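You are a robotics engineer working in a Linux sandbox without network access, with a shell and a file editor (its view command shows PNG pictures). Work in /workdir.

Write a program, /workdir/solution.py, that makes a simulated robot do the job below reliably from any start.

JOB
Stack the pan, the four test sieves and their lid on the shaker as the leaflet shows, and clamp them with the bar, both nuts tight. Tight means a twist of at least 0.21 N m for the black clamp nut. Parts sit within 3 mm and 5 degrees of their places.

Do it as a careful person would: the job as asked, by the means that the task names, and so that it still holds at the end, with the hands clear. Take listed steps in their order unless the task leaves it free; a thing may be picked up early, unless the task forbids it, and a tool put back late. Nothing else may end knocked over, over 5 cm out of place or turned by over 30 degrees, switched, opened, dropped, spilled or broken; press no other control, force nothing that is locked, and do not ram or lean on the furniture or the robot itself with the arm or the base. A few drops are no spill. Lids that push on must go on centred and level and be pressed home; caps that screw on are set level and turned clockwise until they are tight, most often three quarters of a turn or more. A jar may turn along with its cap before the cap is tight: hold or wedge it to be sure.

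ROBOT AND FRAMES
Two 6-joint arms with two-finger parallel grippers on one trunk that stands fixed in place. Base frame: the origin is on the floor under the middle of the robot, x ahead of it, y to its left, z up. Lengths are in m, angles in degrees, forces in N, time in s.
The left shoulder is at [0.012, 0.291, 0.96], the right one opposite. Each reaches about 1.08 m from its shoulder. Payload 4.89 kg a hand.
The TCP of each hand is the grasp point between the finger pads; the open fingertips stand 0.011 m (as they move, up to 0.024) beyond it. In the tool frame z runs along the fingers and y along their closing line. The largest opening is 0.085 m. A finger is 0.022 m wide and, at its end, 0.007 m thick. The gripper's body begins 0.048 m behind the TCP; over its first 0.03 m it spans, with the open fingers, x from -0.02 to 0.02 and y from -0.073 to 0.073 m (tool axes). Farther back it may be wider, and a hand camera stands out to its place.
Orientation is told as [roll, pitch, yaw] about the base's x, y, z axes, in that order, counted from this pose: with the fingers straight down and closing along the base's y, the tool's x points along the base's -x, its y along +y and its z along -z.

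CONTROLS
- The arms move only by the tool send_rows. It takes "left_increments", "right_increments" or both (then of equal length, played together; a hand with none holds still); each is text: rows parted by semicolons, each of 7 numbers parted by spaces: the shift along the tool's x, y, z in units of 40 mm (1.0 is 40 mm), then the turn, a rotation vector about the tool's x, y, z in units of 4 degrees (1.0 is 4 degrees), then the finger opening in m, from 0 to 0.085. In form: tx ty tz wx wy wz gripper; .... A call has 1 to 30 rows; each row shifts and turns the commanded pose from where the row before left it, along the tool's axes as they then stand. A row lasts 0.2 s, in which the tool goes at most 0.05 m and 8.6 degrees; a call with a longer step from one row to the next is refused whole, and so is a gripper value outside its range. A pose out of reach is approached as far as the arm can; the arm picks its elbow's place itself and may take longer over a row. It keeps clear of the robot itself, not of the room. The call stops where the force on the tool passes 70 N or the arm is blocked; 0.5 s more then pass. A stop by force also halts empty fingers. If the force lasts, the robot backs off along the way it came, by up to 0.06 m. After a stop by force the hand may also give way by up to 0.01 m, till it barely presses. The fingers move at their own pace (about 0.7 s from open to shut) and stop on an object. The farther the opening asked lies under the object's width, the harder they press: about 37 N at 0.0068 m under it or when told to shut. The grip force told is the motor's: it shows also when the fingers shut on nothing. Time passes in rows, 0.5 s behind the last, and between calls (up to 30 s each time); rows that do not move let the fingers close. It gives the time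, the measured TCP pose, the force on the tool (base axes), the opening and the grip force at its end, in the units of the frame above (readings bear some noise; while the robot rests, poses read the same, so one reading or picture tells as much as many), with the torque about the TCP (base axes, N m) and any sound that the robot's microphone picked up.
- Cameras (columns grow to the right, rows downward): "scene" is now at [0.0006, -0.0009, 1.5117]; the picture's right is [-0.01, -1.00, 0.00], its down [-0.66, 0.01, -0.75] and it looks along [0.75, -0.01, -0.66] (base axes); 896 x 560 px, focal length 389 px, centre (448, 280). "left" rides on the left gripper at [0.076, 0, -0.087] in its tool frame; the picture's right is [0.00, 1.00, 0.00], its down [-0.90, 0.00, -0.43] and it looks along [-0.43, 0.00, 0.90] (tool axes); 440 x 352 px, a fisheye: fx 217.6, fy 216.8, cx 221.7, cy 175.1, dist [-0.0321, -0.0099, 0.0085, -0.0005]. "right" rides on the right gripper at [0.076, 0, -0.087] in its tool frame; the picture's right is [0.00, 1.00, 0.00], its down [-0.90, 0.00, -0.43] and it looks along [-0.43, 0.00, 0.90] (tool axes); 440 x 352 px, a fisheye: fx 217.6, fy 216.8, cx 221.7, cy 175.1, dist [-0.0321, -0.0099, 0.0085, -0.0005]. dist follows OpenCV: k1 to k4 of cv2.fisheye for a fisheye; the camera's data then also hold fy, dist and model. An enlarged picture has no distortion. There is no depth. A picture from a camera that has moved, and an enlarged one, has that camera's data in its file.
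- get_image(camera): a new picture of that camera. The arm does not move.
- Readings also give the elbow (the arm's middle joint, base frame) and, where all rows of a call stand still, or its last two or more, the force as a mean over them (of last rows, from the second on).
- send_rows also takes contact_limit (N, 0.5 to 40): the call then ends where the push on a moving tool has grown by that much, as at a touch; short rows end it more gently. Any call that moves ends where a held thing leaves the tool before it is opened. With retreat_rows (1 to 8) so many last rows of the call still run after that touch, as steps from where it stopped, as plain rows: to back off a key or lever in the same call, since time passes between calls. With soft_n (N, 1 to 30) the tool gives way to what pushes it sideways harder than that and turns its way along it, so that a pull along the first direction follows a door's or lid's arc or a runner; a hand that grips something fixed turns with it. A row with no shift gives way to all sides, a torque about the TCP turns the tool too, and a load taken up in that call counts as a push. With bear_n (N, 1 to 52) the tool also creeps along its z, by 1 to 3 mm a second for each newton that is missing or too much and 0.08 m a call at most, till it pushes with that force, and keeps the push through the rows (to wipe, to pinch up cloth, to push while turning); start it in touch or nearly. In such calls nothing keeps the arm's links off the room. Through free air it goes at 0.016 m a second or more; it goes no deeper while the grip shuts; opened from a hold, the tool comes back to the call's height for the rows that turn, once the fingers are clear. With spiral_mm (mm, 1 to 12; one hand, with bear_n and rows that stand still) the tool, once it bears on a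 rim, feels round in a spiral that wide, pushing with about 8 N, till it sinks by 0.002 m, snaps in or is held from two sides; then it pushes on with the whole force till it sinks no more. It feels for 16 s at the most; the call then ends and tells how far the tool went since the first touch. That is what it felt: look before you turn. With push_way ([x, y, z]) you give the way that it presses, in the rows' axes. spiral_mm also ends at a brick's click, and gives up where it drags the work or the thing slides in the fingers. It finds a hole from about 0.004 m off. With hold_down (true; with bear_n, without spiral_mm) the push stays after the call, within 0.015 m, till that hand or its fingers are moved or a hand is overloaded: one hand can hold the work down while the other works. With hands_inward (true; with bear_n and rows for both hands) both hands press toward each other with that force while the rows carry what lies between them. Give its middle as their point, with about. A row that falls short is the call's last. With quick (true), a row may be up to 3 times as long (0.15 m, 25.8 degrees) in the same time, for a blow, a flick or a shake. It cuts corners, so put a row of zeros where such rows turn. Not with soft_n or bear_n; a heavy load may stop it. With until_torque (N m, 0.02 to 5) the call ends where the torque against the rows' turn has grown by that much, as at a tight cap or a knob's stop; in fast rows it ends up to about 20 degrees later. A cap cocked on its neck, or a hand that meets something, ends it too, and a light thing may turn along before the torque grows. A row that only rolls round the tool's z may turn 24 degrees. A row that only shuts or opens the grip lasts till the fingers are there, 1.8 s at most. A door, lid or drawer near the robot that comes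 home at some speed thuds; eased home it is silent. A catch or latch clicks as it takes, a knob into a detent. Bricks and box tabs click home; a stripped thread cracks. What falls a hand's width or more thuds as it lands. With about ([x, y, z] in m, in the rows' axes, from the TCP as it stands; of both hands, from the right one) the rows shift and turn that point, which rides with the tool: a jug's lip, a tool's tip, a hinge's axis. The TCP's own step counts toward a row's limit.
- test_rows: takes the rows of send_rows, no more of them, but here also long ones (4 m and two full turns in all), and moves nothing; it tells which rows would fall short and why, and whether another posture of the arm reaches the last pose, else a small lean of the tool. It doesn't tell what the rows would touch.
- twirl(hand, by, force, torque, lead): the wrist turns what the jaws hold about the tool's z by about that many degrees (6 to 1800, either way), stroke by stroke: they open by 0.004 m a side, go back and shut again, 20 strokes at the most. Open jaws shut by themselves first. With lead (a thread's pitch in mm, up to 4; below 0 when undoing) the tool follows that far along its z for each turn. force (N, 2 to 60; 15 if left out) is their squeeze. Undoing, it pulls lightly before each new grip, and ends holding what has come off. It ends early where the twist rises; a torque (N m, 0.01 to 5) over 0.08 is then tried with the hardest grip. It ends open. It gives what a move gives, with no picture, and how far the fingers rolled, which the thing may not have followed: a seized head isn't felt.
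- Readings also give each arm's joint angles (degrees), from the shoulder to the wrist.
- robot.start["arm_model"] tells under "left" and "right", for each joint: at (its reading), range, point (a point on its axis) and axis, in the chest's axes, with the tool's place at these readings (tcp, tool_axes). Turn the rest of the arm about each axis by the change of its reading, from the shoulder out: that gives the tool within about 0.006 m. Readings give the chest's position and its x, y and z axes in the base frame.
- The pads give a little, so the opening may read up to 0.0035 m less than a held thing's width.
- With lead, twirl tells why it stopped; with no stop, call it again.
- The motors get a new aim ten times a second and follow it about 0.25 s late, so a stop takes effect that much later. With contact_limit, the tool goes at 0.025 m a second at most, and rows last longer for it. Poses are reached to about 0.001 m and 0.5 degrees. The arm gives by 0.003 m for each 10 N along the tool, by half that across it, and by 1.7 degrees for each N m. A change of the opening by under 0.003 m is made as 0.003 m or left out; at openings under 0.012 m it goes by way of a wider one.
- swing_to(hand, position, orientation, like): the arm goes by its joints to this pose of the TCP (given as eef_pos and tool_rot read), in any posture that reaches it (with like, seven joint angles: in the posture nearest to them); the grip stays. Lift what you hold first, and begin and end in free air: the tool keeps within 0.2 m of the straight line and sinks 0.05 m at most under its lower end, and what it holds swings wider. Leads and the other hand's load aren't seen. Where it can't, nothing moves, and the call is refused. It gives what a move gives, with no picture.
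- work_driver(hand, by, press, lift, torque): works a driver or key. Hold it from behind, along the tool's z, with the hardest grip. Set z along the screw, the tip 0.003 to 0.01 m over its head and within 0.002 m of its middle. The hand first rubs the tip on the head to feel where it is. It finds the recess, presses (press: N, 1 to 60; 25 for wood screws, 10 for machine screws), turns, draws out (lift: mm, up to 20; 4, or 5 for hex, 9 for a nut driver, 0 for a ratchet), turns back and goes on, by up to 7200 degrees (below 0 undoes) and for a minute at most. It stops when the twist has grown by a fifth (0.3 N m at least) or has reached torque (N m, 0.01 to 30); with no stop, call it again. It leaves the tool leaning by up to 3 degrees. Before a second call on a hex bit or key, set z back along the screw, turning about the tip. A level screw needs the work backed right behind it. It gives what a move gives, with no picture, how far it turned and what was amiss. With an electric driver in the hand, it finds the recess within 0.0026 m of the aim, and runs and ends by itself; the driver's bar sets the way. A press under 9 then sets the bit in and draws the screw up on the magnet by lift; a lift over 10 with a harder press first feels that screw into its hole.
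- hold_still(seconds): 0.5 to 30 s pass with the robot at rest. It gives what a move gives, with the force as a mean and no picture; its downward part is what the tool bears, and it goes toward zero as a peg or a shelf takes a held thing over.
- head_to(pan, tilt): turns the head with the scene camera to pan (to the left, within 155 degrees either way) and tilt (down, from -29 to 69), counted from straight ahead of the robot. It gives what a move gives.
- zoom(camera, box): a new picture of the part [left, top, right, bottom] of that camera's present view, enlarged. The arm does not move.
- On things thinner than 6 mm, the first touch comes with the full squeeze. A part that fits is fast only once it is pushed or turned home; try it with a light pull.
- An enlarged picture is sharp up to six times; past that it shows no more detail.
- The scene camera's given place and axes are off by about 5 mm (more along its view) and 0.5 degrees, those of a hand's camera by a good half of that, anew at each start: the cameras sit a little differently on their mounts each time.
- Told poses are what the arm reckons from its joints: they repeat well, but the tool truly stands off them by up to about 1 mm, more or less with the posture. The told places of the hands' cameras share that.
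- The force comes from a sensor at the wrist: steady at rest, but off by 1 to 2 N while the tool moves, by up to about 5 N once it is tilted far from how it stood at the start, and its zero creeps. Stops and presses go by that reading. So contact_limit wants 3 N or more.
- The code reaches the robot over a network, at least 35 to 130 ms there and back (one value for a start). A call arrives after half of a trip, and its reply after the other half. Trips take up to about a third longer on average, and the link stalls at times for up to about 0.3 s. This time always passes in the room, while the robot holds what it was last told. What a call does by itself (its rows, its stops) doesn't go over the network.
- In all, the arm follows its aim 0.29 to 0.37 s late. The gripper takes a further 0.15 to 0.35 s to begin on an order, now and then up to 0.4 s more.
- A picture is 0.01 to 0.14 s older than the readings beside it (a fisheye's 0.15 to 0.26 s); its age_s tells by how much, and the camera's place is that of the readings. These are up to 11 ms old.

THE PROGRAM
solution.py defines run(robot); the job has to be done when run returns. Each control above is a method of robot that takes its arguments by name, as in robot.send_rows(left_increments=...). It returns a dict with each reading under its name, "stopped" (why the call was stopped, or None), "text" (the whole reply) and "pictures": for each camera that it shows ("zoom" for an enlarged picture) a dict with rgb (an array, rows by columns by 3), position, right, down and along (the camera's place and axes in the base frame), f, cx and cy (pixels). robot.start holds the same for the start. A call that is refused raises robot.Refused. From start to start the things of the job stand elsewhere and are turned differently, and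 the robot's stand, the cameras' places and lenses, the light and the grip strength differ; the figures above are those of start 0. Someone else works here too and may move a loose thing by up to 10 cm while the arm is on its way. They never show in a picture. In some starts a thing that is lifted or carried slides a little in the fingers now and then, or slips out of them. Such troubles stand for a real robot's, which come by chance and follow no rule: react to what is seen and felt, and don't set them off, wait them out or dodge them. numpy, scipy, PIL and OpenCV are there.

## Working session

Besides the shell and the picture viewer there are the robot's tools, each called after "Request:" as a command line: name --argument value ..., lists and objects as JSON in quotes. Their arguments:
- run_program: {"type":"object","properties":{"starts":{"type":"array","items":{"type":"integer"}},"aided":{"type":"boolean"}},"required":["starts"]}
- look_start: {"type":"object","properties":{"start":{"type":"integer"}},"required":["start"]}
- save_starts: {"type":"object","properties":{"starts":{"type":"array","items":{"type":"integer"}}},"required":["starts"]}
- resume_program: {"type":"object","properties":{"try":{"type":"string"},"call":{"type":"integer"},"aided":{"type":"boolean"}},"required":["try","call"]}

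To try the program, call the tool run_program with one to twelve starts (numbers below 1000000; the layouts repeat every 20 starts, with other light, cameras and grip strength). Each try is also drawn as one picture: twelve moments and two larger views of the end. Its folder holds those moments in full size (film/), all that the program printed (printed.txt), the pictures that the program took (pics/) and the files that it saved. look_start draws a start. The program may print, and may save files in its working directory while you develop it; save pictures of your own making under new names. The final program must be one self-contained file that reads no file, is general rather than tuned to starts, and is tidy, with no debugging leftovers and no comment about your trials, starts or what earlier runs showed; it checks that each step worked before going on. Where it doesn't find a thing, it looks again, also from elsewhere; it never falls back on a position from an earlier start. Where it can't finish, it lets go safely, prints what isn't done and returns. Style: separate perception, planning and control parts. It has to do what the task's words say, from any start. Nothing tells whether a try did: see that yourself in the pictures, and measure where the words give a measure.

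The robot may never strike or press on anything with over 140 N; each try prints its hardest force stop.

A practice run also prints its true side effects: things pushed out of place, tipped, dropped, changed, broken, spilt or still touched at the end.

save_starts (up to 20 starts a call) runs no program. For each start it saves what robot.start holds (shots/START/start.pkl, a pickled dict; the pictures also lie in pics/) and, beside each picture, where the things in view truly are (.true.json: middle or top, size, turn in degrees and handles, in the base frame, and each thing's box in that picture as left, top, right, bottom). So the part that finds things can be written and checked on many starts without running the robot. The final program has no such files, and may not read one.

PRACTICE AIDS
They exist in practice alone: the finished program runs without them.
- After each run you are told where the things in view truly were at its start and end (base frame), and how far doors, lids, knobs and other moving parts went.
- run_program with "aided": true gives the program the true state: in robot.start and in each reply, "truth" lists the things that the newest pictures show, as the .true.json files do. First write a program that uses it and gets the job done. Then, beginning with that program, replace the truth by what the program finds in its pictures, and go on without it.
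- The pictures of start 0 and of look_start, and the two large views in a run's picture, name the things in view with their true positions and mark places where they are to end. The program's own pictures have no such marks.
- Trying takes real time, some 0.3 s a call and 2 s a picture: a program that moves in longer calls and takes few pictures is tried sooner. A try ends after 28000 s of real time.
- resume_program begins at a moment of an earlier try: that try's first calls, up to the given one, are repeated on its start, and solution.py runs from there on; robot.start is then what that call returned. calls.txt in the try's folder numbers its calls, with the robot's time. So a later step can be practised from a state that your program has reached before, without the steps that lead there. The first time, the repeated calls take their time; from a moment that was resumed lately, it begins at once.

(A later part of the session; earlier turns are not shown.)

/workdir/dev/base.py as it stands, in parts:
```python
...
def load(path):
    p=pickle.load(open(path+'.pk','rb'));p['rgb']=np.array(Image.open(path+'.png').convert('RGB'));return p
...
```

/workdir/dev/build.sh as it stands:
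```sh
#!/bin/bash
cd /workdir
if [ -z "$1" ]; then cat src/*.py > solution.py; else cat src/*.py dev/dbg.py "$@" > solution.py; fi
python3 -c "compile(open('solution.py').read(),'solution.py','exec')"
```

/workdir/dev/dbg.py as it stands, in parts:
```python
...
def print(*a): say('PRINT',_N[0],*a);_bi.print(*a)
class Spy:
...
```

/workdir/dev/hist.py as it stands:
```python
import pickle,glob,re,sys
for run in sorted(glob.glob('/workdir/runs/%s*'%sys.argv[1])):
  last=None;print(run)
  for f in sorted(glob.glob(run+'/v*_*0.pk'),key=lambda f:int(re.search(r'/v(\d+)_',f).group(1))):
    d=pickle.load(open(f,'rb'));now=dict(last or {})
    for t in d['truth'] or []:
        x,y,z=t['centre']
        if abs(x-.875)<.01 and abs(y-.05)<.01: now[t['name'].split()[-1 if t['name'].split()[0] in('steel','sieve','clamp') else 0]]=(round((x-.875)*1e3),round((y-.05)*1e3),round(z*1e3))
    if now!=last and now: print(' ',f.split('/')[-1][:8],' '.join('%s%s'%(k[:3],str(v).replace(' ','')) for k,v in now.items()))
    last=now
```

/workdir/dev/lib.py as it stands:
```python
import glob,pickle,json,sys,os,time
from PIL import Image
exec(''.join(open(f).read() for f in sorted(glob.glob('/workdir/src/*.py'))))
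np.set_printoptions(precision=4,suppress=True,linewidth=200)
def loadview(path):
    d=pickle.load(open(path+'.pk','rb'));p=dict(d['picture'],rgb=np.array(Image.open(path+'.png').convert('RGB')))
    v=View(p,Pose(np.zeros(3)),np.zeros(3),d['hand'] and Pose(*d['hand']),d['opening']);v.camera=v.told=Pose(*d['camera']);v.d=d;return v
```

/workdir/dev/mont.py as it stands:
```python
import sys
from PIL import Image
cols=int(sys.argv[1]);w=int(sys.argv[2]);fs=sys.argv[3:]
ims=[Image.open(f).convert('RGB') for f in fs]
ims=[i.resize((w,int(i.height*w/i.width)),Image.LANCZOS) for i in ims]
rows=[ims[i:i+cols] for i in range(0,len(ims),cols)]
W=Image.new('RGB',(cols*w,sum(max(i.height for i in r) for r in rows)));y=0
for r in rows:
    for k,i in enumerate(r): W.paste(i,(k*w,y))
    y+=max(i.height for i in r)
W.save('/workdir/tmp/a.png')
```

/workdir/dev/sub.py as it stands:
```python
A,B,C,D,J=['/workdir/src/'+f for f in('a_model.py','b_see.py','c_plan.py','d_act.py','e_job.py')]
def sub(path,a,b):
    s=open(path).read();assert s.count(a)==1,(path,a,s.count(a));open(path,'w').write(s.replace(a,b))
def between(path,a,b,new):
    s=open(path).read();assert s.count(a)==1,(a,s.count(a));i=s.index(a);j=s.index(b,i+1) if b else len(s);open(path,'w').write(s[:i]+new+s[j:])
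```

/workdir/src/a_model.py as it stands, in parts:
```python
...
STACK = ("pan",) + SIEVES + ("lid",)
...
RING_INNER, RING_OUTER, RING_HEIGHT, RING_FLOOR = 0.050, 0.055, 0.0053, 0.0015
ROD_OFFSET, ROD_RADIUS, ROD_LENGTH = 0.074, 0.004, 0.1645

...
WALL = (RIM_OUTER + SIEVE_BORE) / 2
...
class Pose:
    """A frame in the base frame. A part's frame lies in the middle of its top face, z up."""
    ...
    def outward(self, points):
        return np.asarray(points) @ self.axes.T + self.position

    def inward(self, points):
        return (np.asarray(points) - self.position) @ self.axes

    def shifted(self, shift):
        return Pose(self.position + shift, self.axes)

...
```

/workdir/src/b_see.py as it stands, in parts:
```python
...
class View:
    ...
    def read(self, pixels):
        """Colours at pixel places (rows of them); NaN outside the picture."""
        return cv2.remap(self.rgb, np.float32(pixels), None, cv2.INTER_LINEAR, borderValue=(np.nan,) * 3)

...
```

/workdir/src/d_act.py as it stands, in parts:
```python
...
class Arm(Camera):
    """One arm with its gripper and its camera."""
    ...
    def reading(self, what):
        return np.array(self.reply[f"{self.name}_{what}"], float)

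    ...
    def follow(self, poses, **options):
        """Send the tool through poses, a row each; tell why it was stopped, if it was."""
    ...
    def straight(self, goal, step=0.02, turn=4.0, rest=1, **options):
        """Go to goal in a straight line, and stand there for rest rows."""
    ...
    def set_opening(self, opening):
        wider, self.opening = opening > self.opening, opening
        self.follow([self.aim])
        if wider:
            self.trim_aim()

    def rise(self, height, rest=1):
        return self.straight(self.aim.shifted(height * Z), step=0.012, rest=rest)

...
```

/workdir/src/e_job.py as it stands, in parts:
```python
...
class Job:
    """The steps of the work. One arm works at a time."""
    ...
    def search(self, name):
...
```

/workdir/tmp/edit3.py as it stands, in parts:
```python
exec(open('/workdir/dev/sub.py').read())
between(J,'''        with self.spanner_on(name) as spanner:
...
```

```bash
cd /workdir && sed -n '/== install red/,/#117 /p' runs/019_start31/log.txt | cut -c1-190; sed -n '/== install blue/,/#61 /p' runs/019_start31/log.txt | cut -c1-190;  python3 dev/hist.py 016 | grep -E "runs|bar" | awk '!/runs/{l=$0} /runs/{if(l)print l;print} END{print l}'; python3 dev/hist.py 019_start32 | tail -8; python3 - <<'EOF'
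import pickle
for n in ('v108_rin0','v113_rin0','v115_rin0','v118_rin0','v121_rin0'):
    d=pickle.load(open('/workdir/runs/019_start31/%s.pk'%n,'rb'))
    print(n,[(t['name'][:5],t['centre'],t['yaw'],t['tilt']) for t in d['truth'] if 'sieve' in t['name'] or 'pan' in t['name']])
EOF
```

```text
== install red from call 103
PLAN red left cost 0.76 tool [ 0.  5. 45.] [ 0.  5. 45.]
 #104 217.8 send l n6  [0.8398, 0.0887, 0.9488] [0.0, 4.8, 45.3] F [-1.1, -0.8, -0.2] T [0.12, -0.19, 0.02] w 0.024 0.0 
  fit 105 rin at [0.875  0.0521 0.9007] d [-0.1  0.1 -0.3] [-0. -0. -0.] lean 0.1 sup 0.88 err [-1.   1.1 -0.3] tilt 0
 #106 221.6 send l n13  [0.8537, 0.3057, 0.8229] [0.1, 4.8, 45.3] F [-1.2, -0.1, -0.2] T [0.02, -0.18, 0.0] w 0.024 0.0 
  find 107 red [0.8895 0.267  0.7713] -0 like 0.96
  fit 108 rin at [0.8898 0.2669 0.7718] d [ 0.3 -0.1  0.6] [0. 0. 0.] lean 0.0 sup 0.83 err [-1.2  0.9 -0.2] tilt 0
 #109 223.4 send l n2 {'contact_limit': 6} [0.8541, 0.3048, 0.8115] [0.1, 4.8, 45.3] F [-0.3, -0.1, 1.0] T [0.04, -0.08, 0.01] w 0.024 0.1 
 #110 225.8 send l n8 {'contact_limit': 6} [0.8542, 0.3052, 0.7781] [0.1, 4.8, 45.3] F [-0.4, 0.1, 1.1] T [0.0, -0.08, 0.03] w 0.024 0.0 
 #111 227.3 send l n1  [0.8541, 0.3052, 0.7783] [0.1, 4.8, 45.3] F [-1.5, 0.1, 1.2] T [0.01, -0.14, -0.02] w 0.0032 25.6 
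 #112 229.1 send l n5  [0.8543, 0.3049, 0.8235] [0.2, 4.8, 45.3] F [-0.6, 0.7, -1.9] T [-0.03, -0.05, 0.0] w 0.0032 25.7 
  held 113 rin at [0.8882 0.2698 0.8162] d [-1.8  3.2 -0.7] [0.6 0.9 0. ] lean 1.2 sup 0.85 err [-0.8  0.8 -1.8] tilt 1
 #114 234.8 send l n21  [0.8404, 0.0874, 0.9511] [-0.9, 4.4, 45.3] F [-1.1, 0.3, -0.8] T [0.01, -0.11, 0.02] w 0.0032 25.7 
  held 115 rin at [0.8745 0.0521 0.9443] d [ 0.1 -0.2 -0.5] [-0. -0. -0.] lean 0.2 sup 0.87 err [-0.5  1.1 -0.7] tilt 0
 #116 236.6 send l n3  [0.8407, 0.0876, 0.9475] [-0.9, 4.4, 45.3] F [-1.0, -0.2, -0.4] T [0.1, -0.11, 0.02] w 0.0032 25.7 
 #117 239.6 send l n11 {'contact_limit': 8} [0.8415, 0.0878, 0.9324] [-1.0, 4.4, 45.3] F [-1.8, 1.1, 5.5] T [-0.04, -0.03, 0.01] w 0.0032 25.4 
== install blue from call 47
PLAN blue left cost 0.76 tool [ 0.  5. 82.] [ 0.  5. 82.]
 #48 108.2 send l n5  [0.8241, 0.0594, 0.8745] [0.0, 4.8, 82.6] F [-0.1, -0.3, -0.7] T [0.06, -0.01, 0.01] w 0.024 0.0 
  fit 49 rin at [0.8743 0.0512 0.8261] d [ 0.3 -0.1  0.3] [-0. -0. -0.] lean 0.1 sup 0.89 err [-0.7  1.2  0.1] tilt 0
 #50 112.7 send l n17  [0.8822, 0.4233, 0.8225] [0.0, 4.8, 82.6] F [-0.5, 0.4, 0.7] T [-0.04, -0.08, 0.01] w 0.024 0.0 
  find 51 blue [0.933  0.4125 0.7713] -0 like 1.00
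  fit 52 rin at [0.933  0.4132 0.7722] d [-0.   0.7  0.9] [0. 0. 0.] lean 0.0 sup 0.85 err [-1.   1.2  0.2] tilt 0
 #53 114.5 send l n2 {'contact_limit': 6} [0.8823, 0.4209, 0.8115] [0.0, 4.8, 82.6] F [-1.2, 0.3, -0.2] T [-0.04, -0.17, 0.02] w 0.024 0.1 
 #54 116.9 send l n8 {'contact_limit': 6} [0.882, 0.4209, 0.7785] [0.0, 4.8, 82.6] F [-0.3, -0.1, 0.4] T [0.02, -0.05, 0.01] w 0.024 0.2 
 #55 118.5 send l n1  [0.8819, 0.4209, 0.7787] [0.2, 4.8, 82.6] F [-0.8, 0.0, 1.0] T [0.07, 0.03, 0.01] w 0.0028 25.8 
 #56 120.2 send l n5  [0.8822, 0.421, 0.8233] [0.2, 4.8, 82.6] F [-0.2, 0.9, -1.7] T [-0.11, 0.03, 0.0] w 0.0028 25.2 
  held 57 rin at [0.9309 0.414  0.8172] d [-2.4  0.6  0.4] [ 0.2 -0.1 -0. ] lean 0.2 sup 0.87 err [-1.1  1.   0.2] tilt 0
 #58 126.9 send l n26  [0.8252, 0.0589, 0.8762] [0.2, 5.1, 82.6] F [-1.5, 0.3, -2.2] T [-0.05, -0.15, 0.01] w 0.0028 25.8 
  held 59 rin at [0.8739 0.0518 0.8699] d [-0.  -0.  -0.2] [ 0.  -0.1  0. ] lean 0.2 sup 0.87 err [-0.1  0.8 -1.1] tilt 0
 #60 128.7 send l n3  [0.8256, 0.0589, 0.873] [0.2, 5.1, 82.6] F [-0.8, -0.2, -1.8] T [0.06, -0.05, 0.0] w 0.0028 25.3 
 #61 131.6 send l n11 {'contact_limit': 8} [0.8254, 0.059, 0.8577] [0.1, 5.0, 82.6] F [-1.8, 0.3, 5.6] T [0.1, 0.03, 0.02] w 0.0028 25.1 
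/workdir/runs/016_start21
  v530_bar pan(0,0,810) blu(1,-1,835) gre(0,0,860) yel(0,1,885) red(1,1,910) lid(1,1,936) bar(-1,1,935)
/workdir/runs/016_start22
  v711_bar pan(0,0,810) blu(1,0,835) gre(1,0,860) yel(2,0,885) red(1,0,910) lid(1,0,936) bar(-1,1,934)
/workdir/runs/016_start23
  v770_bar pan(-1,0,810) blu(0,1,835) gre(0,1,860) yel(1,2,885) red(0,2,910) lid(1,1,936) bar(1,0,934)
/workdir/runs/016_start29
  v1219_ba pan(0,-1,810) blu(1,-1,835) gre(1,-1,860) yel(1,-1,886) red(1,-1,911) lid(1,-1,937) bar(0,1,936)
  v100_rin pan(1,1,810) blu(1,1,835) gre(1,1,860) yel(1,1,885)
  v115_rin pan(1,1,810) blu(1,1,835) gre(1,1,860) yel(1,1,885) red(0,0,929)
  v118_rin pan(1,1,810) blu(1,1,835) gre(1,1,860) yel(0,1,885) red(0,0,910)
  v134_lid pan(1,1,810) blu(1,1,835) gre(1,1,860) yel(0,1,885) red(0,0,910) lid(0,0,956)
  v137_lid pan(1,1,810) blu(1,1,835) gre(1,1,860) yel(0,1,885) red(0,0,910) lid(0,-1,936)
  v171_bar pan(1,1,810) blu(1,1,835) gre(1,1,860) yel(0,1,885) red(0,0,910) lid(0,-1,936) bar(1,1,978)
  v174_bar pan(1,1,810) blu(1,1,835) gre(1,1,860) yel(0,1,885) red(0,0,910) lid(0,-1,936) bar(0,0,934)
  v393_nut pan(1,1,810) blu(1,1,835) gre(1,1,860) yel(1,1,885) red(0,0,910) lid(0,-1,936) bar(0,0,934)
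v108_rin0 [('steel', [0.875, 0.05, 0.81], -90.0, 0), ('blue ', [0.875, 0.051, 0.835], -108.0, 0), ('green', [0.875, 0.051, 0.86], -103.0, 0), ('yello', [0.876, 0.051, 0.885], -99.0, 0), ('red t', [0.891, 0.266, 0.756], -81.0, 0), ('sieve', [0.997, -0.156, 0.757], -62.0, 0)]
v113_rin0 [('steel', [0.875, 0.05, 0.81], -90.0, 0), ('blue ', [0.875, 0.051, 0.835], -108.0, 0), ('green', [0.875, 0.051, 0.86], -103.0, 0), ('yello', [0.876, 0.051, 0.885], -99.0, 0), ('red t', [0.889, 0.269, 0.8], -80.0, 1), ('sieve', [0.997, -0.156, 0.757], -62.0, 0)]
v115_rin0 [('steel', [0.875, 0.05, 0.81], -90.0, 0), ('blue ', [0.875, 0.051, 0.835], -108.0, 0), ('green', [0.875, 0.051, 0.86], -103.0, 0), ('yello', [0.876, 0.051, 0.885], -99.0, 0), ('red t', [0.875, 0.051, 0.929], -80.0, 0), ('sieve', [0.997, -0.156, 0.757], -62.0, 0)]
v118_rin0 [('steel', [0.875, 0.05, 0.81], -90.0, 0), ('blue ', [0.875, 0.051, 0.835], -108.0, 0), ('green', [0.875, 0.051, 0.86], -103.0, 0), ('yello', [0.876, 0.051, 0.885], -99.0, 0), ('red t', [0.876, 0.051, 0.91], -80.0, 0), ('sieve', [0.997, -0.156, 0.757], -62.0, 0)]
v121_rin0 [('steel', [0.876, 0.049, 0.81], -90.0, 0), ('blue ', [0.876, 0.048, 0.835], -110.0, 0), ('green', [0.876, 0.048, 0.86], -105.0, 0), ('yello', [0.876, 0.049, 0.885], -102.0, 0), ('red t', [0.876, 0.051, 0.91], -80.0, 0), ('sieve', [0.997, -0.156, 0.757], -62.0, 0)]
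```

```bash
cd /workdir && cat > dev/t11.py <<'EOF'
exec(open('/workdir/dev/lib.py').read())
import re
for run in sorted(glob.glob('/workdir/runs/01[6-9]*')+glob.glob('/workdir/runs/02*')):
    name=None;out={}
    for l in open(run+'/log.txt'):
        m=re.match(r'== (\w+) ?(.*) from',l)
        if m: name=m.group(2) if m.group(1)=='install' else None
        m=re.match(r'  (?:fit|held) (\d+) rin',l)
        if m and name in STACK[:-1]:
            v=loadview(run+'/v%03d_rin0'%int(m.group(1)))
            if v.opening<.008:
                p=Pose(*v.d['fit']);c=v.hand.inward(p.position);tip=v.hand.outward([0,0,.015]);r=np.hypot(*p.inward(tip)[:2])
                out.setdefault(name,[]).append('%.1f'%((WALL-r)*1e3))
    if out: print(run[-11:],{k:' '.join(v) for k,v in out.items()})
EOF
python3 dev/t11.py; python3 dev/mont.py 3 520 runs/019_start31/v113_rin0.png runs/019_start31/v118_rin0.png runs/019_start31/v081_rin0.png
```

```text
016_start21 {'pan': '1.0 1.2 1.3', 'blue': '2.4 1.9 1.9', 'green': '0.8 0.4 0.8', 'yellow': '2.1 2.0 1.8', 'red': '1.9 1.9 2.0'}
016_start22 {'pan': '-0.6 -0.6 -0.9', 'blue': '-0.6 -1.1 -0.7', 'green': '1.4 1.6 1.6', 'yellow': '-0.9 -0.8 -1.2', 'red': '-1.0 -0.8 -1.0'}
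016_start23 {'pan': '-0.2 -0.5 -0.5', 'blue': '-0.3 -0.1 -0.5', 'green': '1.4 1.2 0.8', 'yellow': '0.1 -0.1 -0.3', 'red': '0.7 0.2 0.1'}
016_start29 {'pan': '1.3 1.4 1.4', 'blue': '1.3 1.2 1.5', 'green': '0.5 0.2 0.3', 'yellow': '1.6 1.5 1.2', 'red': '1.6 1.8 1.6'}
017_start30 {'pan': '1.1 1.0 1.1', 'blue': '1.1 1.1 1.3', 'green': '-1.0 -1.0 -1.2', 'yellow': '0.9 0.7 0.4', 'red': '0.9 0.4 0.9'}
019_start31 {'pan': '1.0 1.0 1.2', 'blue': '1.6 1.6 1.6', 'green': '0.8 0.3 0.5', 'yellow': '1.4 1.8 1.7', 'red': '2.2 2.0 2.2'}
019_start32 {'pan': '1.7 1.6 1.6', 'blue': '1.9 1.7 1.7', 'green': '0.7 0.8 0.6', 'yellow': '2.1 1.7 1.9', 'red': '1.9 1.7 2.1'}
```

View /workdir/tmp/a.png

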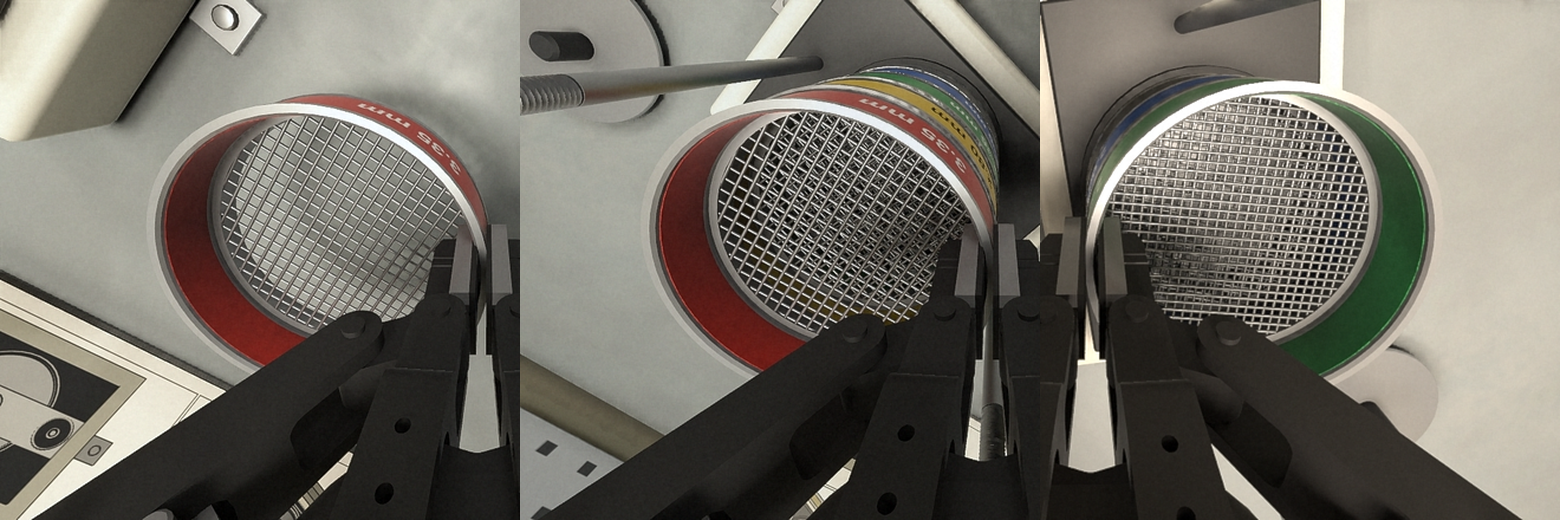

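```bash
cd /workdir && cat > dev/jolt.py <<'EOF'
import pickle,glob,re,sys
for pat in sys.argv[1:]:
 for run in sorted(glob.glob('/workdir/runs/%s*'%pat)):
  last={};print(run[-12:]);steps=[(int(m.group(2)),m.group(1)) for m in re.finditer(r'== (.*) from call (\d+)',open(run+'/log.txt').read())];prev=0
  for f in sorted(glob.glob(run+'/v*_*0.pk'),key=lambda f:int(re.search(r'/v(\d+)_',f).group(1))):
    d=pickle.load(open(f,'rb'));n=int(re.search(r'/v(\d+)_',f).group(1));ch=[]
    for t in d['truth'] or []:
        x,y,z=t['centre'];k=t['name'].split()[-1 if t['name'].split()[0] in('steel','sieve','clamp') else 0]
        if abs(x-.875)<.01 and abs(y-.05)<.01 and k!='bar':
            v=(round((x-.875)*1e3),round((y-.05)*1e3),round(t['yaw']))
            if k in last and abs(last[k][1]-z)<.002 and last[k][0]!=v: ch.append('%s%s'%(k[:3],str(tuple(a-b for a,b in zip(v,last[k][0]))).replace(' ','')))
            last[k]=(v,z)
    if ch: print('  %d-%d'%(prev,n),[s for c,s in steps if c<n][-1],'open' if d['opening']>.02 else 'held',*ch)
    prev=n
EOF
python3 dev/jolt.py 016 017 019
```

```text
/016_start21
  62-65 install blue open blu(0,-1,0)
  78-81 install green held blu(0,1,0)
  100-103 install yellow open yel(0,1,0)
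  286-530 tighten nut left open pan(-1,0,0) blu(0,-1,0) red(0,0,1) lid(-1,0,0)
/016_start22
  100-103 install yellow held gre(0,-1,0)
  284-711 tighten nut left open pan(-1,-1,0) gre(0,0,-1) red(-1,0,-1) lid(-1,0,0)
/016_start23
  81-84 install green open gre(-1,0,0)
  97-100 install yellow held gre(1,0,0)
  337-770 tighten nut left open pan(-1,0,1) blu(-1,0,1) gre(-1,0,1) yel(0,0,1) red(-1,0,0)
/016_start29
  134-137 install lid held red(0,-1,0)
  277-1219 tighten nut left open pan(0,-1,0) blu(-1,-1,-1) gre(-1,-1,-1) yel(0,-1,-1) red(-1,0,0)
/017_start30
  131-134 install red held yel(-1,0,0)
/019_start31
  118-121 install red open pan(1,-1,0) blu(1,-3,-2) gre(1,-3,-2) yel(0,-2,-3)
  157-161 install bar open lid(1,0,0)
/019_start32
  59-62 install blue held pan(0,1,0)
  78-81 install green held pan(1,0,0) blu(1,0,1)
  115-118 install red held yel(-1,0,0)
  307-393 run_down nut right open yel(1,0,0)
```

```bash
cd /workdir && python3 - <<'EOF'
exec(open('/workdir/dev/sub.py').read())
sub(A,'0.074, 0.004, 0.1645','0.074, 0.004, 0.1653')
EOF
cat > dev/e12.py <<'EOF'

def run(robot):
    pics={}
    for c in('left',): pics.update(robot.get_image(camera=c)['pictures'])
    robot.start['pictures']=pics
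    r=Spy(robot);a=Arm(r,'left');a.opening=0
    def tr(s):
        r.get_image(camera='left');_bi.print(s,[(round(t['centre'][0]*1e3-875),round(t['centre'][1]*1e3-50),round(t['yaw'])) for t in r.truth if abs(t['centre'][0]-.875)<.01 and abs(t['centre'][1]-.05)<.01],a.reading('force'))
    tr('start');MODE(a,tr);a.set_opening(.024);tr('open');a.rise(.045);tr('up')
def MODE(a,tr): pass
EOF
dev/build.sh dev/e12.py
```

```text
(no output)
```

Request:
resume_program --try "019_start31" --call 118 --aided true

```text
start 31: the program ran to its end; ended at 244 s after 6 calls; force stops 0; side effects: none; picture: runs/020_start31/film.png
truly, at the start (base frame, m): steel catch pan middle [0.802, -0.173, 0.756], turned -91.0 degrees; blue test sieve middle [0.934, 0.412, 0.756], turned -108.0 degrees; green test sieve middle [0.897, -0.322, 0.756], turned -102.0 degrees; yellow test sieve middle [0.775, 0.411, 0.756], turned -99.0 degrees; red test sieve middle [0.891, 0.266, 0.756], turned -81.0 degrees; sieve lid middle [0.997, -0.156, 0.757], turned -62.0 degrees; clamp bar middle [0.728, 0.037, 0.758], turned -91.0 degrees; black clamp nut middle [0.67, 0.144, 0.748], turned 3.0 degrees; black clamp nut middle [0.657, -0.049, 0.748], turned -20.0 degrees; bar rest middle [0.728, 0.037, 0.746], turned -91.0 degrees
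truly, at the end (base frame, m): steel catch pan middle [0.876, 0.049, 0.81], turned -90.0 degrees; blue test sieve middle [0.876, 0.048, 0.835], turned -110.0 degrees; green test sieve middle [0.876, 0.048, 0.86], turned -105.0 degrees; yellow test sieve middle [0.876, 0.049, 0.885], turned -102.0 degrees; red test sieve middle [0.876, 0.051, 0.91], turned -80.0 degrees; sieve lid middle [0.997, -0.156, 0.757], turned -62.0 degrees; clamp bar middle [0.728, 0.037, 0.758], turned -91.0 degrees; black clamp nut middle [0.67, 0.144, 0.748], turned 3.0 degrees; black clamp nut middle [0.657, -0.049, 0.748], turned -20.0 degrees; bar rest middle [0.728, 0.037, 0.746], turned -91.0 degrees; leaflet middle [1.149, 0.336, 0.873], turned -83.0 degrees
start [(0, 0, -90), (0, 1, -108), (0, 1, -103), (1, 1, -99), (1, 1, -80)] [-1.5  0.7  5.3]
open [(1, -1, -90), (1, -2, -110), (1, -2, -105), (1, -1, -102), (1, 1, -80)] [-0.6 -0.6  0. ]
up [(1, -1, -90), (1, -2, -110), (1, -2, -105), (1, -1, -102), (1, 1, -80)] [-0.5  0.3 -0.6]
```

```bash
cd /workdir && cat > dev/e13.py <<'EOF'
def MODE(a,tr):
    a.follow([a.aim]*8);tr('waited');a.straight(a.aim.shifted(.002*Z),step=.001,rest=2);tr('unloaded')
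EOF
dev/build.sh dev/e12.py dev/e13.py
```

```text
(no output)
```

Request:
resume_program --try "019_start31" --call 118 --aided true

```text
start 31: the program ran to its end; ended at 249 s after 10 calls; force stops 0; side effects: none; picture: runs/021_start31/film.png
truly, at the start (base frame, m): steel catch pan middle [0.802, -0.173, 0.756], turned -91.0 degrees; blue test sieve middle [0.934, 0.412, 0.756], turned -108.0 degrees; green test sieve middle [0.897, -0.322, 0.756], turned -102.0 degrees; yellow test sieve middle [0.775, 0.411, 0.756], turned -99.0 degrees; red test sieve middle [0.891, 0.266, 0.756], turned -81.0 degrees; sieve lid middle [0.997, -0.156, 0.757], turned -62.0 degrees; clamp bar middle [0.728, 0.037, 0.758], turned -91.0 degrees; black clamp nut middle [0.67, 0.144, 0.748], turned 3.0 degrees; black clamp nut middle [0.657, -0.049, 0.748], turned -20.0 degrees; bar rest middle [0.728, 0.037, 0.746], turned -91.0 degrees
truly, at the end (base frame, m): steel catch pan middle [0.875, 0.05, 0.81], turned -90.0 degrees; blue test sieve middle [0.875, 0.051, 0.835], turned -108.0 degrees; green test sieve middle [0.875, 0.051, 0.86], turned -103.0 degrees; yellow test sieve middle [0.876, 0.051, 0.885], turned -99.0 degrees; red test sieve middle [0.876, 0.051, 0.91], turned -80.0 degrees; sieve lid middle [0.997, -0.156, 0.757], turned -62.0 degrees; clamp bar middle [0.728, 0.037, 0.758], turned -91.0 degrees; black clamp nut middle [0.67, 0.144, 0.748], turned 3.0 degrees; black clamp nut middle [0.657, -0.049, 0.748], turned -20.0 degrees; bar rest middle [0.728, 0.037, 0.746], turned -91.0 degrees; leaflet middle [1.149, 0.336, 0.873], turned -83.0 degrees
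start [(0, 0, -90), (0, 1, -108), (0, 1, -103), (1, 1, -99), (1, 1, -80)] [-1.5  0.7  5.3]
waited [(0, 0, -90), (0, 1, -108), (0, 1, -103), (1, 1, -99), (1, 1, -80)] [-0.7  0.7  4.2]
unloaded [(0, 0, -90), (0, 1, -108), (0, 1, -103), (1, 1, -99), (1, 1, -80)] [0.2 0.5 2.7]
open [(0, 0, -90), (0, 1, -108), (0, 1, -103), (1, 1, -99), (1, 1, -80)] [-0.2  0.9 -0.2]
up [(0, 0, -90), (0, 1, -108), (0, 1, -103), (1, 1, -99), (1, 1, -80)] [-0.4 -0.3  0. ]
```

```bash
cd /workdir && cat > dev/e13.py <<'EOF'
def MODE(a,tr):
    a.follow([a.aim]*8);tr('waited')
EOF
dev/build.sh dev/e12.py dev/e13.py; cat runs/021_start31/log.txt | cut -c1-150
```

```text
 #2 242.3 send l n8  [0.8413, 0.0879, 0.9322] [-1.0, 4.4, 45.3] F [-0.7, 0.7, 4.2] T [-0.05, 0.07, 0.02] w 0.0032 26.0 
 #4 244.2 send l n5  [0.8413, 0.0879, 0.9322] [-1.0, 4.4, 45.3] F [0.2, 0.5, 2.7] T [-0.08, 0.04, 0.02] w 0.0032 25.9 
 #6 246.5 send l n1  [0.8413, 0.088, 0.9322] [-1.0, 4.4, 45.3] F [-0.2, 0.9, -0.2] T [-0.1, -0.04, 0.02] w 0.024 0.0 
 #8 248.4 send l n5  [0.8414, 0.0877, 0.9754] [-1.0, 4.4, 45.3] F [-0.4, -0.3, 0.0] T [0.05, -0.06, -0.01] w 0.024 0.1 
```

Request:
resume_program --try "019_start31" --call 118 --aided true

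```text
start 31: the program ran to its end; ended at 246 s after 8 calls; force stops 0; side effects: none; picture: runs/022_start31/film.png
truly, at the start (base frame, m): steel catch pan middle [0.802, -0.173, 0.756], turned -91.0 degrees; blue test sieve middle [0.934, 0.412, 0.756], turned -108.0 degrees; green test sieve middle [0.897, -0.322, 0.756], turned -102.0 degrees; yellow test sieve middle [0.775, 0.411, 0.756], turned -99.0 degrees; red test sieve middle [0.891, 0.266, 0.756], turned -81.0 degrees; sieve lid middle [0.997, -0.156, 0.757], turned -62.0 degrees; clamp bar middle [0.728, 0.037, 0.758], turned -91.0 degrees; black clamp nut middle [0.67, 0.144, 0.748], turned 3.0 degrees; black clamp nut middle [0.657, -0.049, 0.748], turned -20.0 degrees; bar rest middle [0.728, 0.037, 0.746], turned -91.0 degrees
truly, at the end (base frame, m): steel catch pan middle [0.875, 0.05, 0.81], turned -90.0 degrees; blue test sieve middle [0.875, 0.051, 0.835], turned -108.0 degrees; green test sieve middle [0.875, 0.051, 0.86], turned -103.0 degrees; yellow test sieve middle [0.876, 0.051, 0.885], turned -99.0 degrees; red test sieve middle [0.876, 0.051, 0.91], turned -80.0 degrees; sieve lid middle [0.997, -0.156, 0.757], turned -62.0 degrees; clamp bar middle [0.728, 0.037, 0.758], turned -91.0 degrees; black clamp nut middle [0.67, 0.144, 0.748], turned 3.0 degrees; black clamp nut middle [0.657, -0.049, 0.748], turned -20.0 degrees; bar rest middle [0.728, 0.037, 0.746], turned -91.0 degrees; leaflet middle [1.149, 0.336, 0.873], turned -83.0 degrees
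start [(0, 0, -90), (0, 1, -108), (0, 1, -103), (1, 1, -99), (1, 1, -80)] [-1.5  0.7  5.3]
waited [(0, 0, -90), (0, 1, -108), (0, 1, -103), (1, 1, -99), (1, 1, -80)] [-1.   0.8  4.8]
open [(0, 0, -90), (0, 1, -108), (0, 1, -103), (1, 1, -99), (1, 1, -80)] [-0.3  0.6  0. ]
up [(0, 0, -90), (0, 1, -108), (0, 1, -103), (1, 1, -99), (1, 1, -80)] [0.  0.3 0.2]
```

```bash
cd /workdir && cat > dev/short.py <<'EOF'

Job.run_down=Job.tighten=lambda s,n:None
EOF
dev/build.sh dev/short.py
```

```text
(no output)
```

Request:
run_program --starts '[33,34,35,36,37,38,39,40,44,45]' --aided true

```text
start 33: the program ran to its end; ended at 409 s after 199 calls; force stops 0; side effects: none; picture: runs/023_start33/film.png
truly, at the start (base frame, m): steel catch pan middle [0.794, -0.166, 0.756], turned -73.0 degrees; blue test sieve middle [0.904, 0.429, 0.756], turned -97.0 degrees; green test sieve middle [0.887, -0.323, 0.756], turned -69.0 degrees; yellow test sieve middle [0.727, 0.408, 0.756], turned -88.0 degrees; red test sieve middle [0.924, 0.247, 0.756], turned -76.0 degrees; sieve lid middle [0.987, -0.184, 0.757], turned -87.0 degrees; clamp bar middle [0.712, 0.031, 0.758], turned -119.0 degrees; black clamp nut middle [0.638, 0.154, 0.748], turned -1.0 degrees; black clamp nut middle [0.693, -0.117, 0.748], turned -4.0 degrees; bar rest middle [0.712, 0.031, 0.746], turned -119.0 degrees
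truly, at the end (base frame, m): steel catch pan middle [0.876, 0.05, 0.81], turned -73.0 degrees; blue test sieve middle [0.876, 0.05, 0.835], turned -95.0 degrees; green test sieve middle [0.876, 0.05, 0.86], turned -66.0 degrees; yellow test sieve middle [0.876, 0.05, 0.885], turned -86.0 degrees; red test sieve middle [0.876, 0.05, 0.91], turned -80.0 degrees; sieve lid middle [0.876, 0.051, 0.936], turned -87.0 degrees; clamp bar middle [0.876, 0.05, 0.934], turned -90.0 degrees; black clamp nut middle [0.875, 0.124, 0.955], turned -3.0 degrees; black clamp nut middle [0.875, -0.024, 0.955], turned -3.0 degrees
the nut left is not tight; the nut right is not tight

start 34: the program ran to its end; ended at 411 s after 203 calls; force stops 0; side effects: none; picture: runs/023_start34/film.png
truly, at the start (base frame, m): steel catch pan middle [0.809, -0.163, 0.756], turned -90.0 degrees; blue test sieve middle [0.913, 0.43, 0.756], turned -104.0 degrees; green test sieve middle [0.908, -0.329, 0.756], turned -88.0 degrees; yellow test sieve middle [0.737, 0.42, 0.756], turned -62.0 degrees; red test sieve middle [0.895, 0.268, 0.756], turned -82.0 degrees; sieve lid middle [1.026, -0.102, 0.757], turned -103.0 degrees; clamp bar middle [0.708, 0.017, 0.758], turned -92.0 degrees; black clamp nut middle [0.642, 0.182, 0.748], turned -9.0 degrees; black clamp nut middle [0.704, -0.142, 0.748], turned -18.0 degrees
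truly, at the end (base frame, m): steel catch pan middle [0.875, 0.049, 0.81], turned -91.0 degrees; blue test sieve middle [0.875, 0.05, 0.835], turned -103.0 degrees; green test sieve middle [0.875, 0.05, 0.86], turned -89.0 degrees; yellow test sieve middle [0.875, 0.05, 0.885], turned -62.0 degrees; red test sieve middle [0.874, 0.049, 0.91], turned -79.0 degrees; sieve lid middle [0.873, 0.049, 0.936], turned -103.0 degrees; clamp bar middle [0.875, 0.05, 0.934], turned -90.0 degrees; black clamp nut middle [0.875, 0.124, 0.955], turned -7.0 degrees; black clamp nut middle [0.875, -0.024, 0.955], turned -19.0 degrees
the nut left is not tight; the nut right is not tight

start 35: the program ran to its end; ended at 409 s after 213 calls; force stops 0; side effects: none; picture: runs/023_start35/film.png
truly, at the start (base frame, m): steel catch pan middle [0.792, -0.174, 0.756], turned -95.0 degrees; blue test sieve middle [0.928, 0.432, 0.756], turned -127.0 degrees; green test sieve middle [0.872, -0.32, 0.756], turned -85.0 degrees; yellow test sieve middle [0.706, 0.393, 0.756], turned -100.0 degrees; red test sieve middle [0.935, 0.249, 0.756], turned -93.0 degrees; sieve lid middle [1.012, -0.123, 0.757], turned -106.0 degrees; clamp bar middle [0.673, 0.023, 0.758], turned -102.0 degrees; black clamp nut middle [0.825, 0.246, 0.748], turned 28.0 degrees; black clamp nut middle [0.683, -0.161, 0.748], turned -32.0 degrees
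truly, at the end (base frame, m): steel catch pan middle [0.875, 0.049, 0.81], turned -94.0 degrees; blue test sieve middle [0.875, 0.049, 0.835], turned -120.0 degrees; green test sieve middle [0.875, 0.049, 0.86], turned -85.0 degrees; yellow test sieve middle [0.876, 0.049, 0.885], turned -100.0 degrees; red test sieve middle [0.875, 0.049, 0.91], turned -93.0 degrees; sieve lid middle [0.875, 0.049, 0.936], turned -106.0 degrees; clamp bar middle [0.875, 0.05, 0.934], turned -90.0 degrees; black clamp nut middle [0.875, 0.124, 0.955], turned 26.0 degrees; black clamp nut middle [0.875, -0.024, 0.955], turned -31.0 degrees
the blue has slipped out of the fingers; trying again
the nut left is not tight; the nut right is not tight

start 36: the program ran to its end; ended at 393 s after 199 calls; force stops 0; side effects: none; picture: runs/023_start36/film.png
truly, at the start (base frame, m): steel catch pan middle [0.794, -0.162, 0.756], turned -75.0 degrees; blue test sieve middle [0.933, 0.451, 0.756], turned -76.0 degrees; green test sieve middle [0.849, -0.347, 0.756], turned -92.0 degrees; yellow test sieve middle [0.705, 0.386, 0.756], turned -98.0 degrees; red test sieve middle [0.872, 0.274, 0.756], turned -63.0 degrees; sieve lid middle [1.039, -0.144, 0.757], turned -115.0 degrees; clamp bar middle [0.696, 0.038, 0.758], turned -80.0 degrees; black clamp nut middle [0.678, 0.228, 0.748], turned 2.0 degrees; black clamp nut middle [0.687, -0.163, 0.748], turned 3.0 degrees
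truly, at the end (base frame, m): steel catch pan middle [0.875, 0.051, 0.81], turned -75.0 degrees; blue test sieve middle [0.875, 0.05, 0.835], turned -77.0 degrees; green test sieve middle [0.875, 0.049, 0.86], turned -91.0 degrees; yellow test sieve middle [0.875, 0.05, 0.885], turned -99.0 degrees; red test sieve middle [0.875, 0.05, 0.91], turned -64.0 degrees; sieve lid middle [0.874, 0.05, 0.936], turned -115.0 degrees; clamp bar middle [0.875, 0.051, 0.934], turned -90.0 degrees; black clamp nut middle [0.875, 0.124, 0.955], turned 1.0 degrees; black clamp nut middle [0.875, -0.024, 0.955], turned 5.0 degrees
the nut left is not tight; the nut right is not tight

start 37: the program ran to its end; ended at 383 s after 199 calls; force stops 0; side effects: none; picture: runs/023_start37/film.png
truly, at the start (base frame, m): steel catch pan middle [0.799, -0.168, 0.756], turned -97.0 degrees; blue test sieve middle [0.916, 0.424, 0.756], turned -82.0 degrees; green test sieve middle [0.938, -0.344, 0.756], turned -118.0 degrees; yellow test sieve middle [0.747, 0.41, 0.756], turned -97.0 degrees; red test sieve middle [0.873, 0.271, 0.756], turned -81.0 degrees; sieve lid middle [0.999, -0.162, 0.757], turned -123.0 degrees; clamp bar middle [0.717, 0.017, 0.758], turned -66.0 degrees; black clamp nut middle [0.732, 0.253, 0.748], turned 23.0 degrees; black clamp nut middle [0.694, -0.171, 0.748], turned -17.0 degrees
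truly, at the end (base frame, m): steel catch pan middle [0.876, 0.051, 0.81], turned -87.0 degrees; blue test sieve middle [0.877, 0.051, 0.835], turned -81.0 degrees; green test sieve middle [0.876, 0.052, 0.86], turned -117.0 degrees; yellow test sieve middle [0.877, 0.052, 0.885], turned -94.0 degrees; red test sieve middle [0.877, 0.052, 0.91], turned -79.0 degrees; sieve lid middle [0.878, 0.053, 0.936], turned -123.0 degrees; clamp bar middle [0.876, 0.051, 0.934], turned -90.0 degrees; black clamp nut middle [0.875, 0.124, 0.955], turned 23.0 degrees; black clamp nut middle [0.875, -0.024, 0.955], turned -20.0 degrees
the nut left is not tight; the nut right is not tight

start 38: the program ran to its end; ended at 538 s after 270 calls; force stops 0; side effects: none; picture: runs/023_start38/film.png
truly, at the start (base frame, m): steel catch pan middle [0.793, -0.178, 0.756], turned -88.0 degrees; blue test sieve middle [0.919, 0.427, 0.756], turned -113.0 degrees; green test sieve middle [0.904, -0.33, 0.756], turned -108.0 degrees; yellow test sieve middle [0.74, 0.418, 0.756], turned -73.0 degrees; red test sieve middle [0.903, 0.257, 0.756], turned -62.0 degrees; sieve lid middle [0.987, -0.18, 0.757], turned -100.0 degrees; clamp bar middle [0.685, 0.052, 0.758], turned -80.0 degrees; black clamp nut middle [0.779, 0.25, 0.748], turned 13.0 degrees; black clamp nut middle [0.757, -0.038, 0.748], turned 15.0 degrees
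truly, at the end (base frame, m): steel catch pan middle [0.876, 0.05, 0.81], turned -88.0 degrees; blue test sieve middle [0.875, 0.049, 0.835], turned -115.0 degrees; green test sieve middle [0.876, 0.05, 0.86], turned -81.0 degrees; yellow test sieve middle [0.875, 0.049, 0.885], turned -78.0 degrees; red test sieve middle [0.876, 0.049, 0.91], turned -64.0 degrees; sieve lid middle [0.876, 0.049, 0.936], turned -100.0 degrees; clamp bar middle [0.875, 0.051, 0.934], turned -90.0 degrees; black clamp nut middle [0.875, 0.124, 0.955], turned 14.0 degrees; black clamp nut middle [0.875, -0.024, 0.955], turned 9.0 degrees
the pan has slipped out of the fingers; trying again
the blue is not where it was; trying again
the green has slipped out of the fingers; trying again
the right hand did not get there: stopped in row 8 (right hand): the held thing left the tool; the commanded pose is now the measured one; trying again
the left hand did not get there: stopped in row 7 (left hand): the held thing left the tool; the commanded pose is now the measured one; trying again
the nut left is not tight; the nut right is not tight

start 39: the program ran to its end; ended at 392 s after 202 calls; force stops 0; side effects: none; picture: runs/023_start39/film.png
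truly, at the start (base frame, m): steel catch pan middle [0.797, -0.158, 0.756], turned -91.0 degrees; blue test sieve middle [0.916, 0.411, 0.756], turned -106.0 degrees; green test sieve middle [0.806, -0.305, 0.756], turned -77.0 degrees; yellow test sieve middle [0.72, 0.395, 0.756], turned -99.0 degrees; red test sieve middle [0.856, 0.254, 0.756], turned -74.0 degrees; sieve lid middle [1.02, -0.11, 0.757], turned -113.0 degrees; clamp bar middle [0.697, 0.074, 0.758], turned -59.0 degrees; black clamp nut middle [0.719, 0.208, 0.748], turned -14.0 degrees; black clamp nut middle [0.655, -0.11, 0.748], turned -23.0 degrees; bar rest middle [0.697, 0.074, 0.746], turned -59.0 degrees
truly, at the end (base frame, m): steel catch pan middle [0.876, 0.05, 0.81], turned -90.0 degrees; blue test sieve middle [0.877, 0.05, 0.835], turned -104.0 degrees; green test sieve middle [0.877, 0.049, 0.86], turned -78.0 degrees; yellow test sieve middle [0.878, 0.05, 0.885], turned -97.0 degrees; red test sieve middle [0.879, 0.05, 0.91], turned -71.0 degrees; sieve lid middle [0.879, 0.05, 0.936], turned -113.0 degrees; clamp bar middle [0.876, 0.051, 0.935], turned -90.0 degrees; black clamp nut middle [0.875, 0.124, 0.955], turned -12.0 degrees; black clamp nut middle [0.875, -0.024, 0.955], turned -22.0 degrees
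the nut left is not tight; the nut right is not tight

start 40: the program ran to its end; ended at 386 s after 200 calls; force stops 0; side effects: none; picture: runs/023_start40/film.png
truly, at the start (base frame, m): steel catch pan middle [0.812, -0.174, 0.756], turned -88.0 degrees; blue test sieve middle [0.943, 0.441, 0.756], turned -90.0 degrees; green test sieve middle [0.849, -0.339, 0.756], turned -100.0 degrees; yellow test sieve middle [0.695, 0.302, 0.756], turned -99.0 degrees; red test sieve middle [0.927, 0.305, 0.756], turned -97.0 degrees; sieve lid middle [0.994, -0.167, 0.757], turned -74.0 degrees; clamp bar middle [0.696, 0.059, 0.758], turned -107.0 degrees; black clamp nut middle [0.795, 0.263, 0.748], turned 6.0 degrees; black clamp nut middle [0.655, -0.09, 0.748], turned 26.0 degrees; bar rest middle [0.696, 0.059, 0.746], turned -107.0 degrees
truly, at the end (base frame, m): steel catch pan middle [0.876, 0.049, 0.81], turned -88.0 degrees; blue test sieve middle [0.877, 0.049, 0.835], turned -89.0 degrees; green test sieve middle [0.878, 0.048, 0.86], turned -100.0 degrees; yellow test sieve middle [0.878, 0.048, 0.885], turned -97.0 degrees; red test sieve middle [0.878, 0.049, 0.91], turned -97.0 degrees; sieve lid middle [0.878, 0.05, 0.936], turned -75.0 degrees; clamp bar middle [0.875, 0.051, 0.934], turned -90.0 degrees; black clamp nut middle [0.875, 0.124, 0.955], turned 5.0 degrees; black clamp nut middle [0.875, -0.024, 0.955], turned 26.0 degrees
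the nut left is not tight; the nut right is not tight

start 44: the program ran to its end; ended at 419 s after 220 calls; force stops 0; side effects: none; picture: runs/023_start44/film.png
truly, at the start (base frame, m): steel catch pan middle [0.794, -0.172, 0.756], turned -99.0 degrees; blue test sieve middle [0.929, 0.448, 0.756], turned -89.0 degrees; green test sieve middle [0.927, -0.33, 0.756], turned -110.0 degrees; yellow test sieve middle [0.722, 0.31, 0.756], turned -97.0 degrees; red test sieve middle [0.879, 0.296, 0.756], turned -74.0 degrees; sieve lid middle [0.99, -0.155, 0.757], turned -115.0 degrees; clamp bar middle [0.702, 0.061, 0.758], turned -73.0 degrees; black clamp nut middle [0.658, 0.209, 0.748], turned -8.0 degrees; black clamp nut middle [0.674, -0.139, 0.748], turned -10.0 degrees
truly, at the end (base frame, m): steel catch pan middle [0.875, 0.05, 0.81], turned -100.0 degrees; blue test sieve middle [0.875, 0.05, 0.835], turned -90.0 degrees; green test sieve middle [0.875, 0.05, 0.86], turned -109.0 degrees; yellow test sieve middle [0.875, 0.05, 0.885], turned -99.0 degrees; red test sieve middle [0.875, 0.049, 0.91], turned -75.0 degrees; sieve lid middle [0.875, 0.049, 0.936], turned -115.0 degrees; clamp bar middle [0.874, 0.051, 0.934], turned -90.0 degrees; black clamp nut middle [0.875, 0.124, 0.955], turned -7.0 degrees; black clamp nut middle [0.875, -0.024, 0.955], turned -10.0 degrees
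the fingers missed the nut left; trying again
the nut left is not tight; the nut right is not tight

start 45: the program ran to its end; ended at 400 s after 199 calls; force stops 0; side effects: none; picture: runs/023_start45/film.png
truly, at the start (base frame, m): steel catch pan middle [0.796, -0.14, 0.756], turned -107.0 degrees; blue test sieve middle [0.901, 0.448, 0.756], turned -86.0 degrees; green test sieve middle [0.908, -0.318, 0.756], turned -129.0 degrees; yellow test sieve middle [0.702, 0.379, 0.756], turned -71.0 degrees; red test sieve middle [0.901, 0.285, 0.756], turned -77.0 degrees; sieve lid middle [0.978, -0.16, 0.757], turned -101.0 degrees; clamp bar middle [0.71, 0.065, 0.758], turned -93.0 degrees; black clamp nut middle [0.723, 0.277, 0.748], turned -16.0 degrees; black clamp nut middle [0.663, -0.07, 0.748], turned 24.0 degrees; bar rest middle [0.71, 0.065, 0.746], turned -93.0 degrees
truly, at the end (base frame, m): steel catch pan middle [0.875, 0.05, 0.81], turned -105.0 degrees; blue test sieve middle [0.876, 0.05, 0.835], turned -85.0 degrees; green test sieve middle [0.875, 0.05, 0.86], turned -130.0 degrees; yellow test sieve middle [0.876, 0.05, 0.885], turned -70.0 degrees; red test sieve middle [0.876, 0.05, 0.91], turned -75.0 degrees; sieve lid middle [0.876, 0.05, 0.936], turned -101.0 degrees; clamp bar middle [0.876, 0.05, 0.934], turned -90.0 degrees; black clamp nut middle [0.875, 0.124, 0.955], turned -14.0 degrees; black clamp nut middle [0.875, -0.024, 0.955], turned 24.0 degrees
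the nut left is not tight; the nut right is not tight
```

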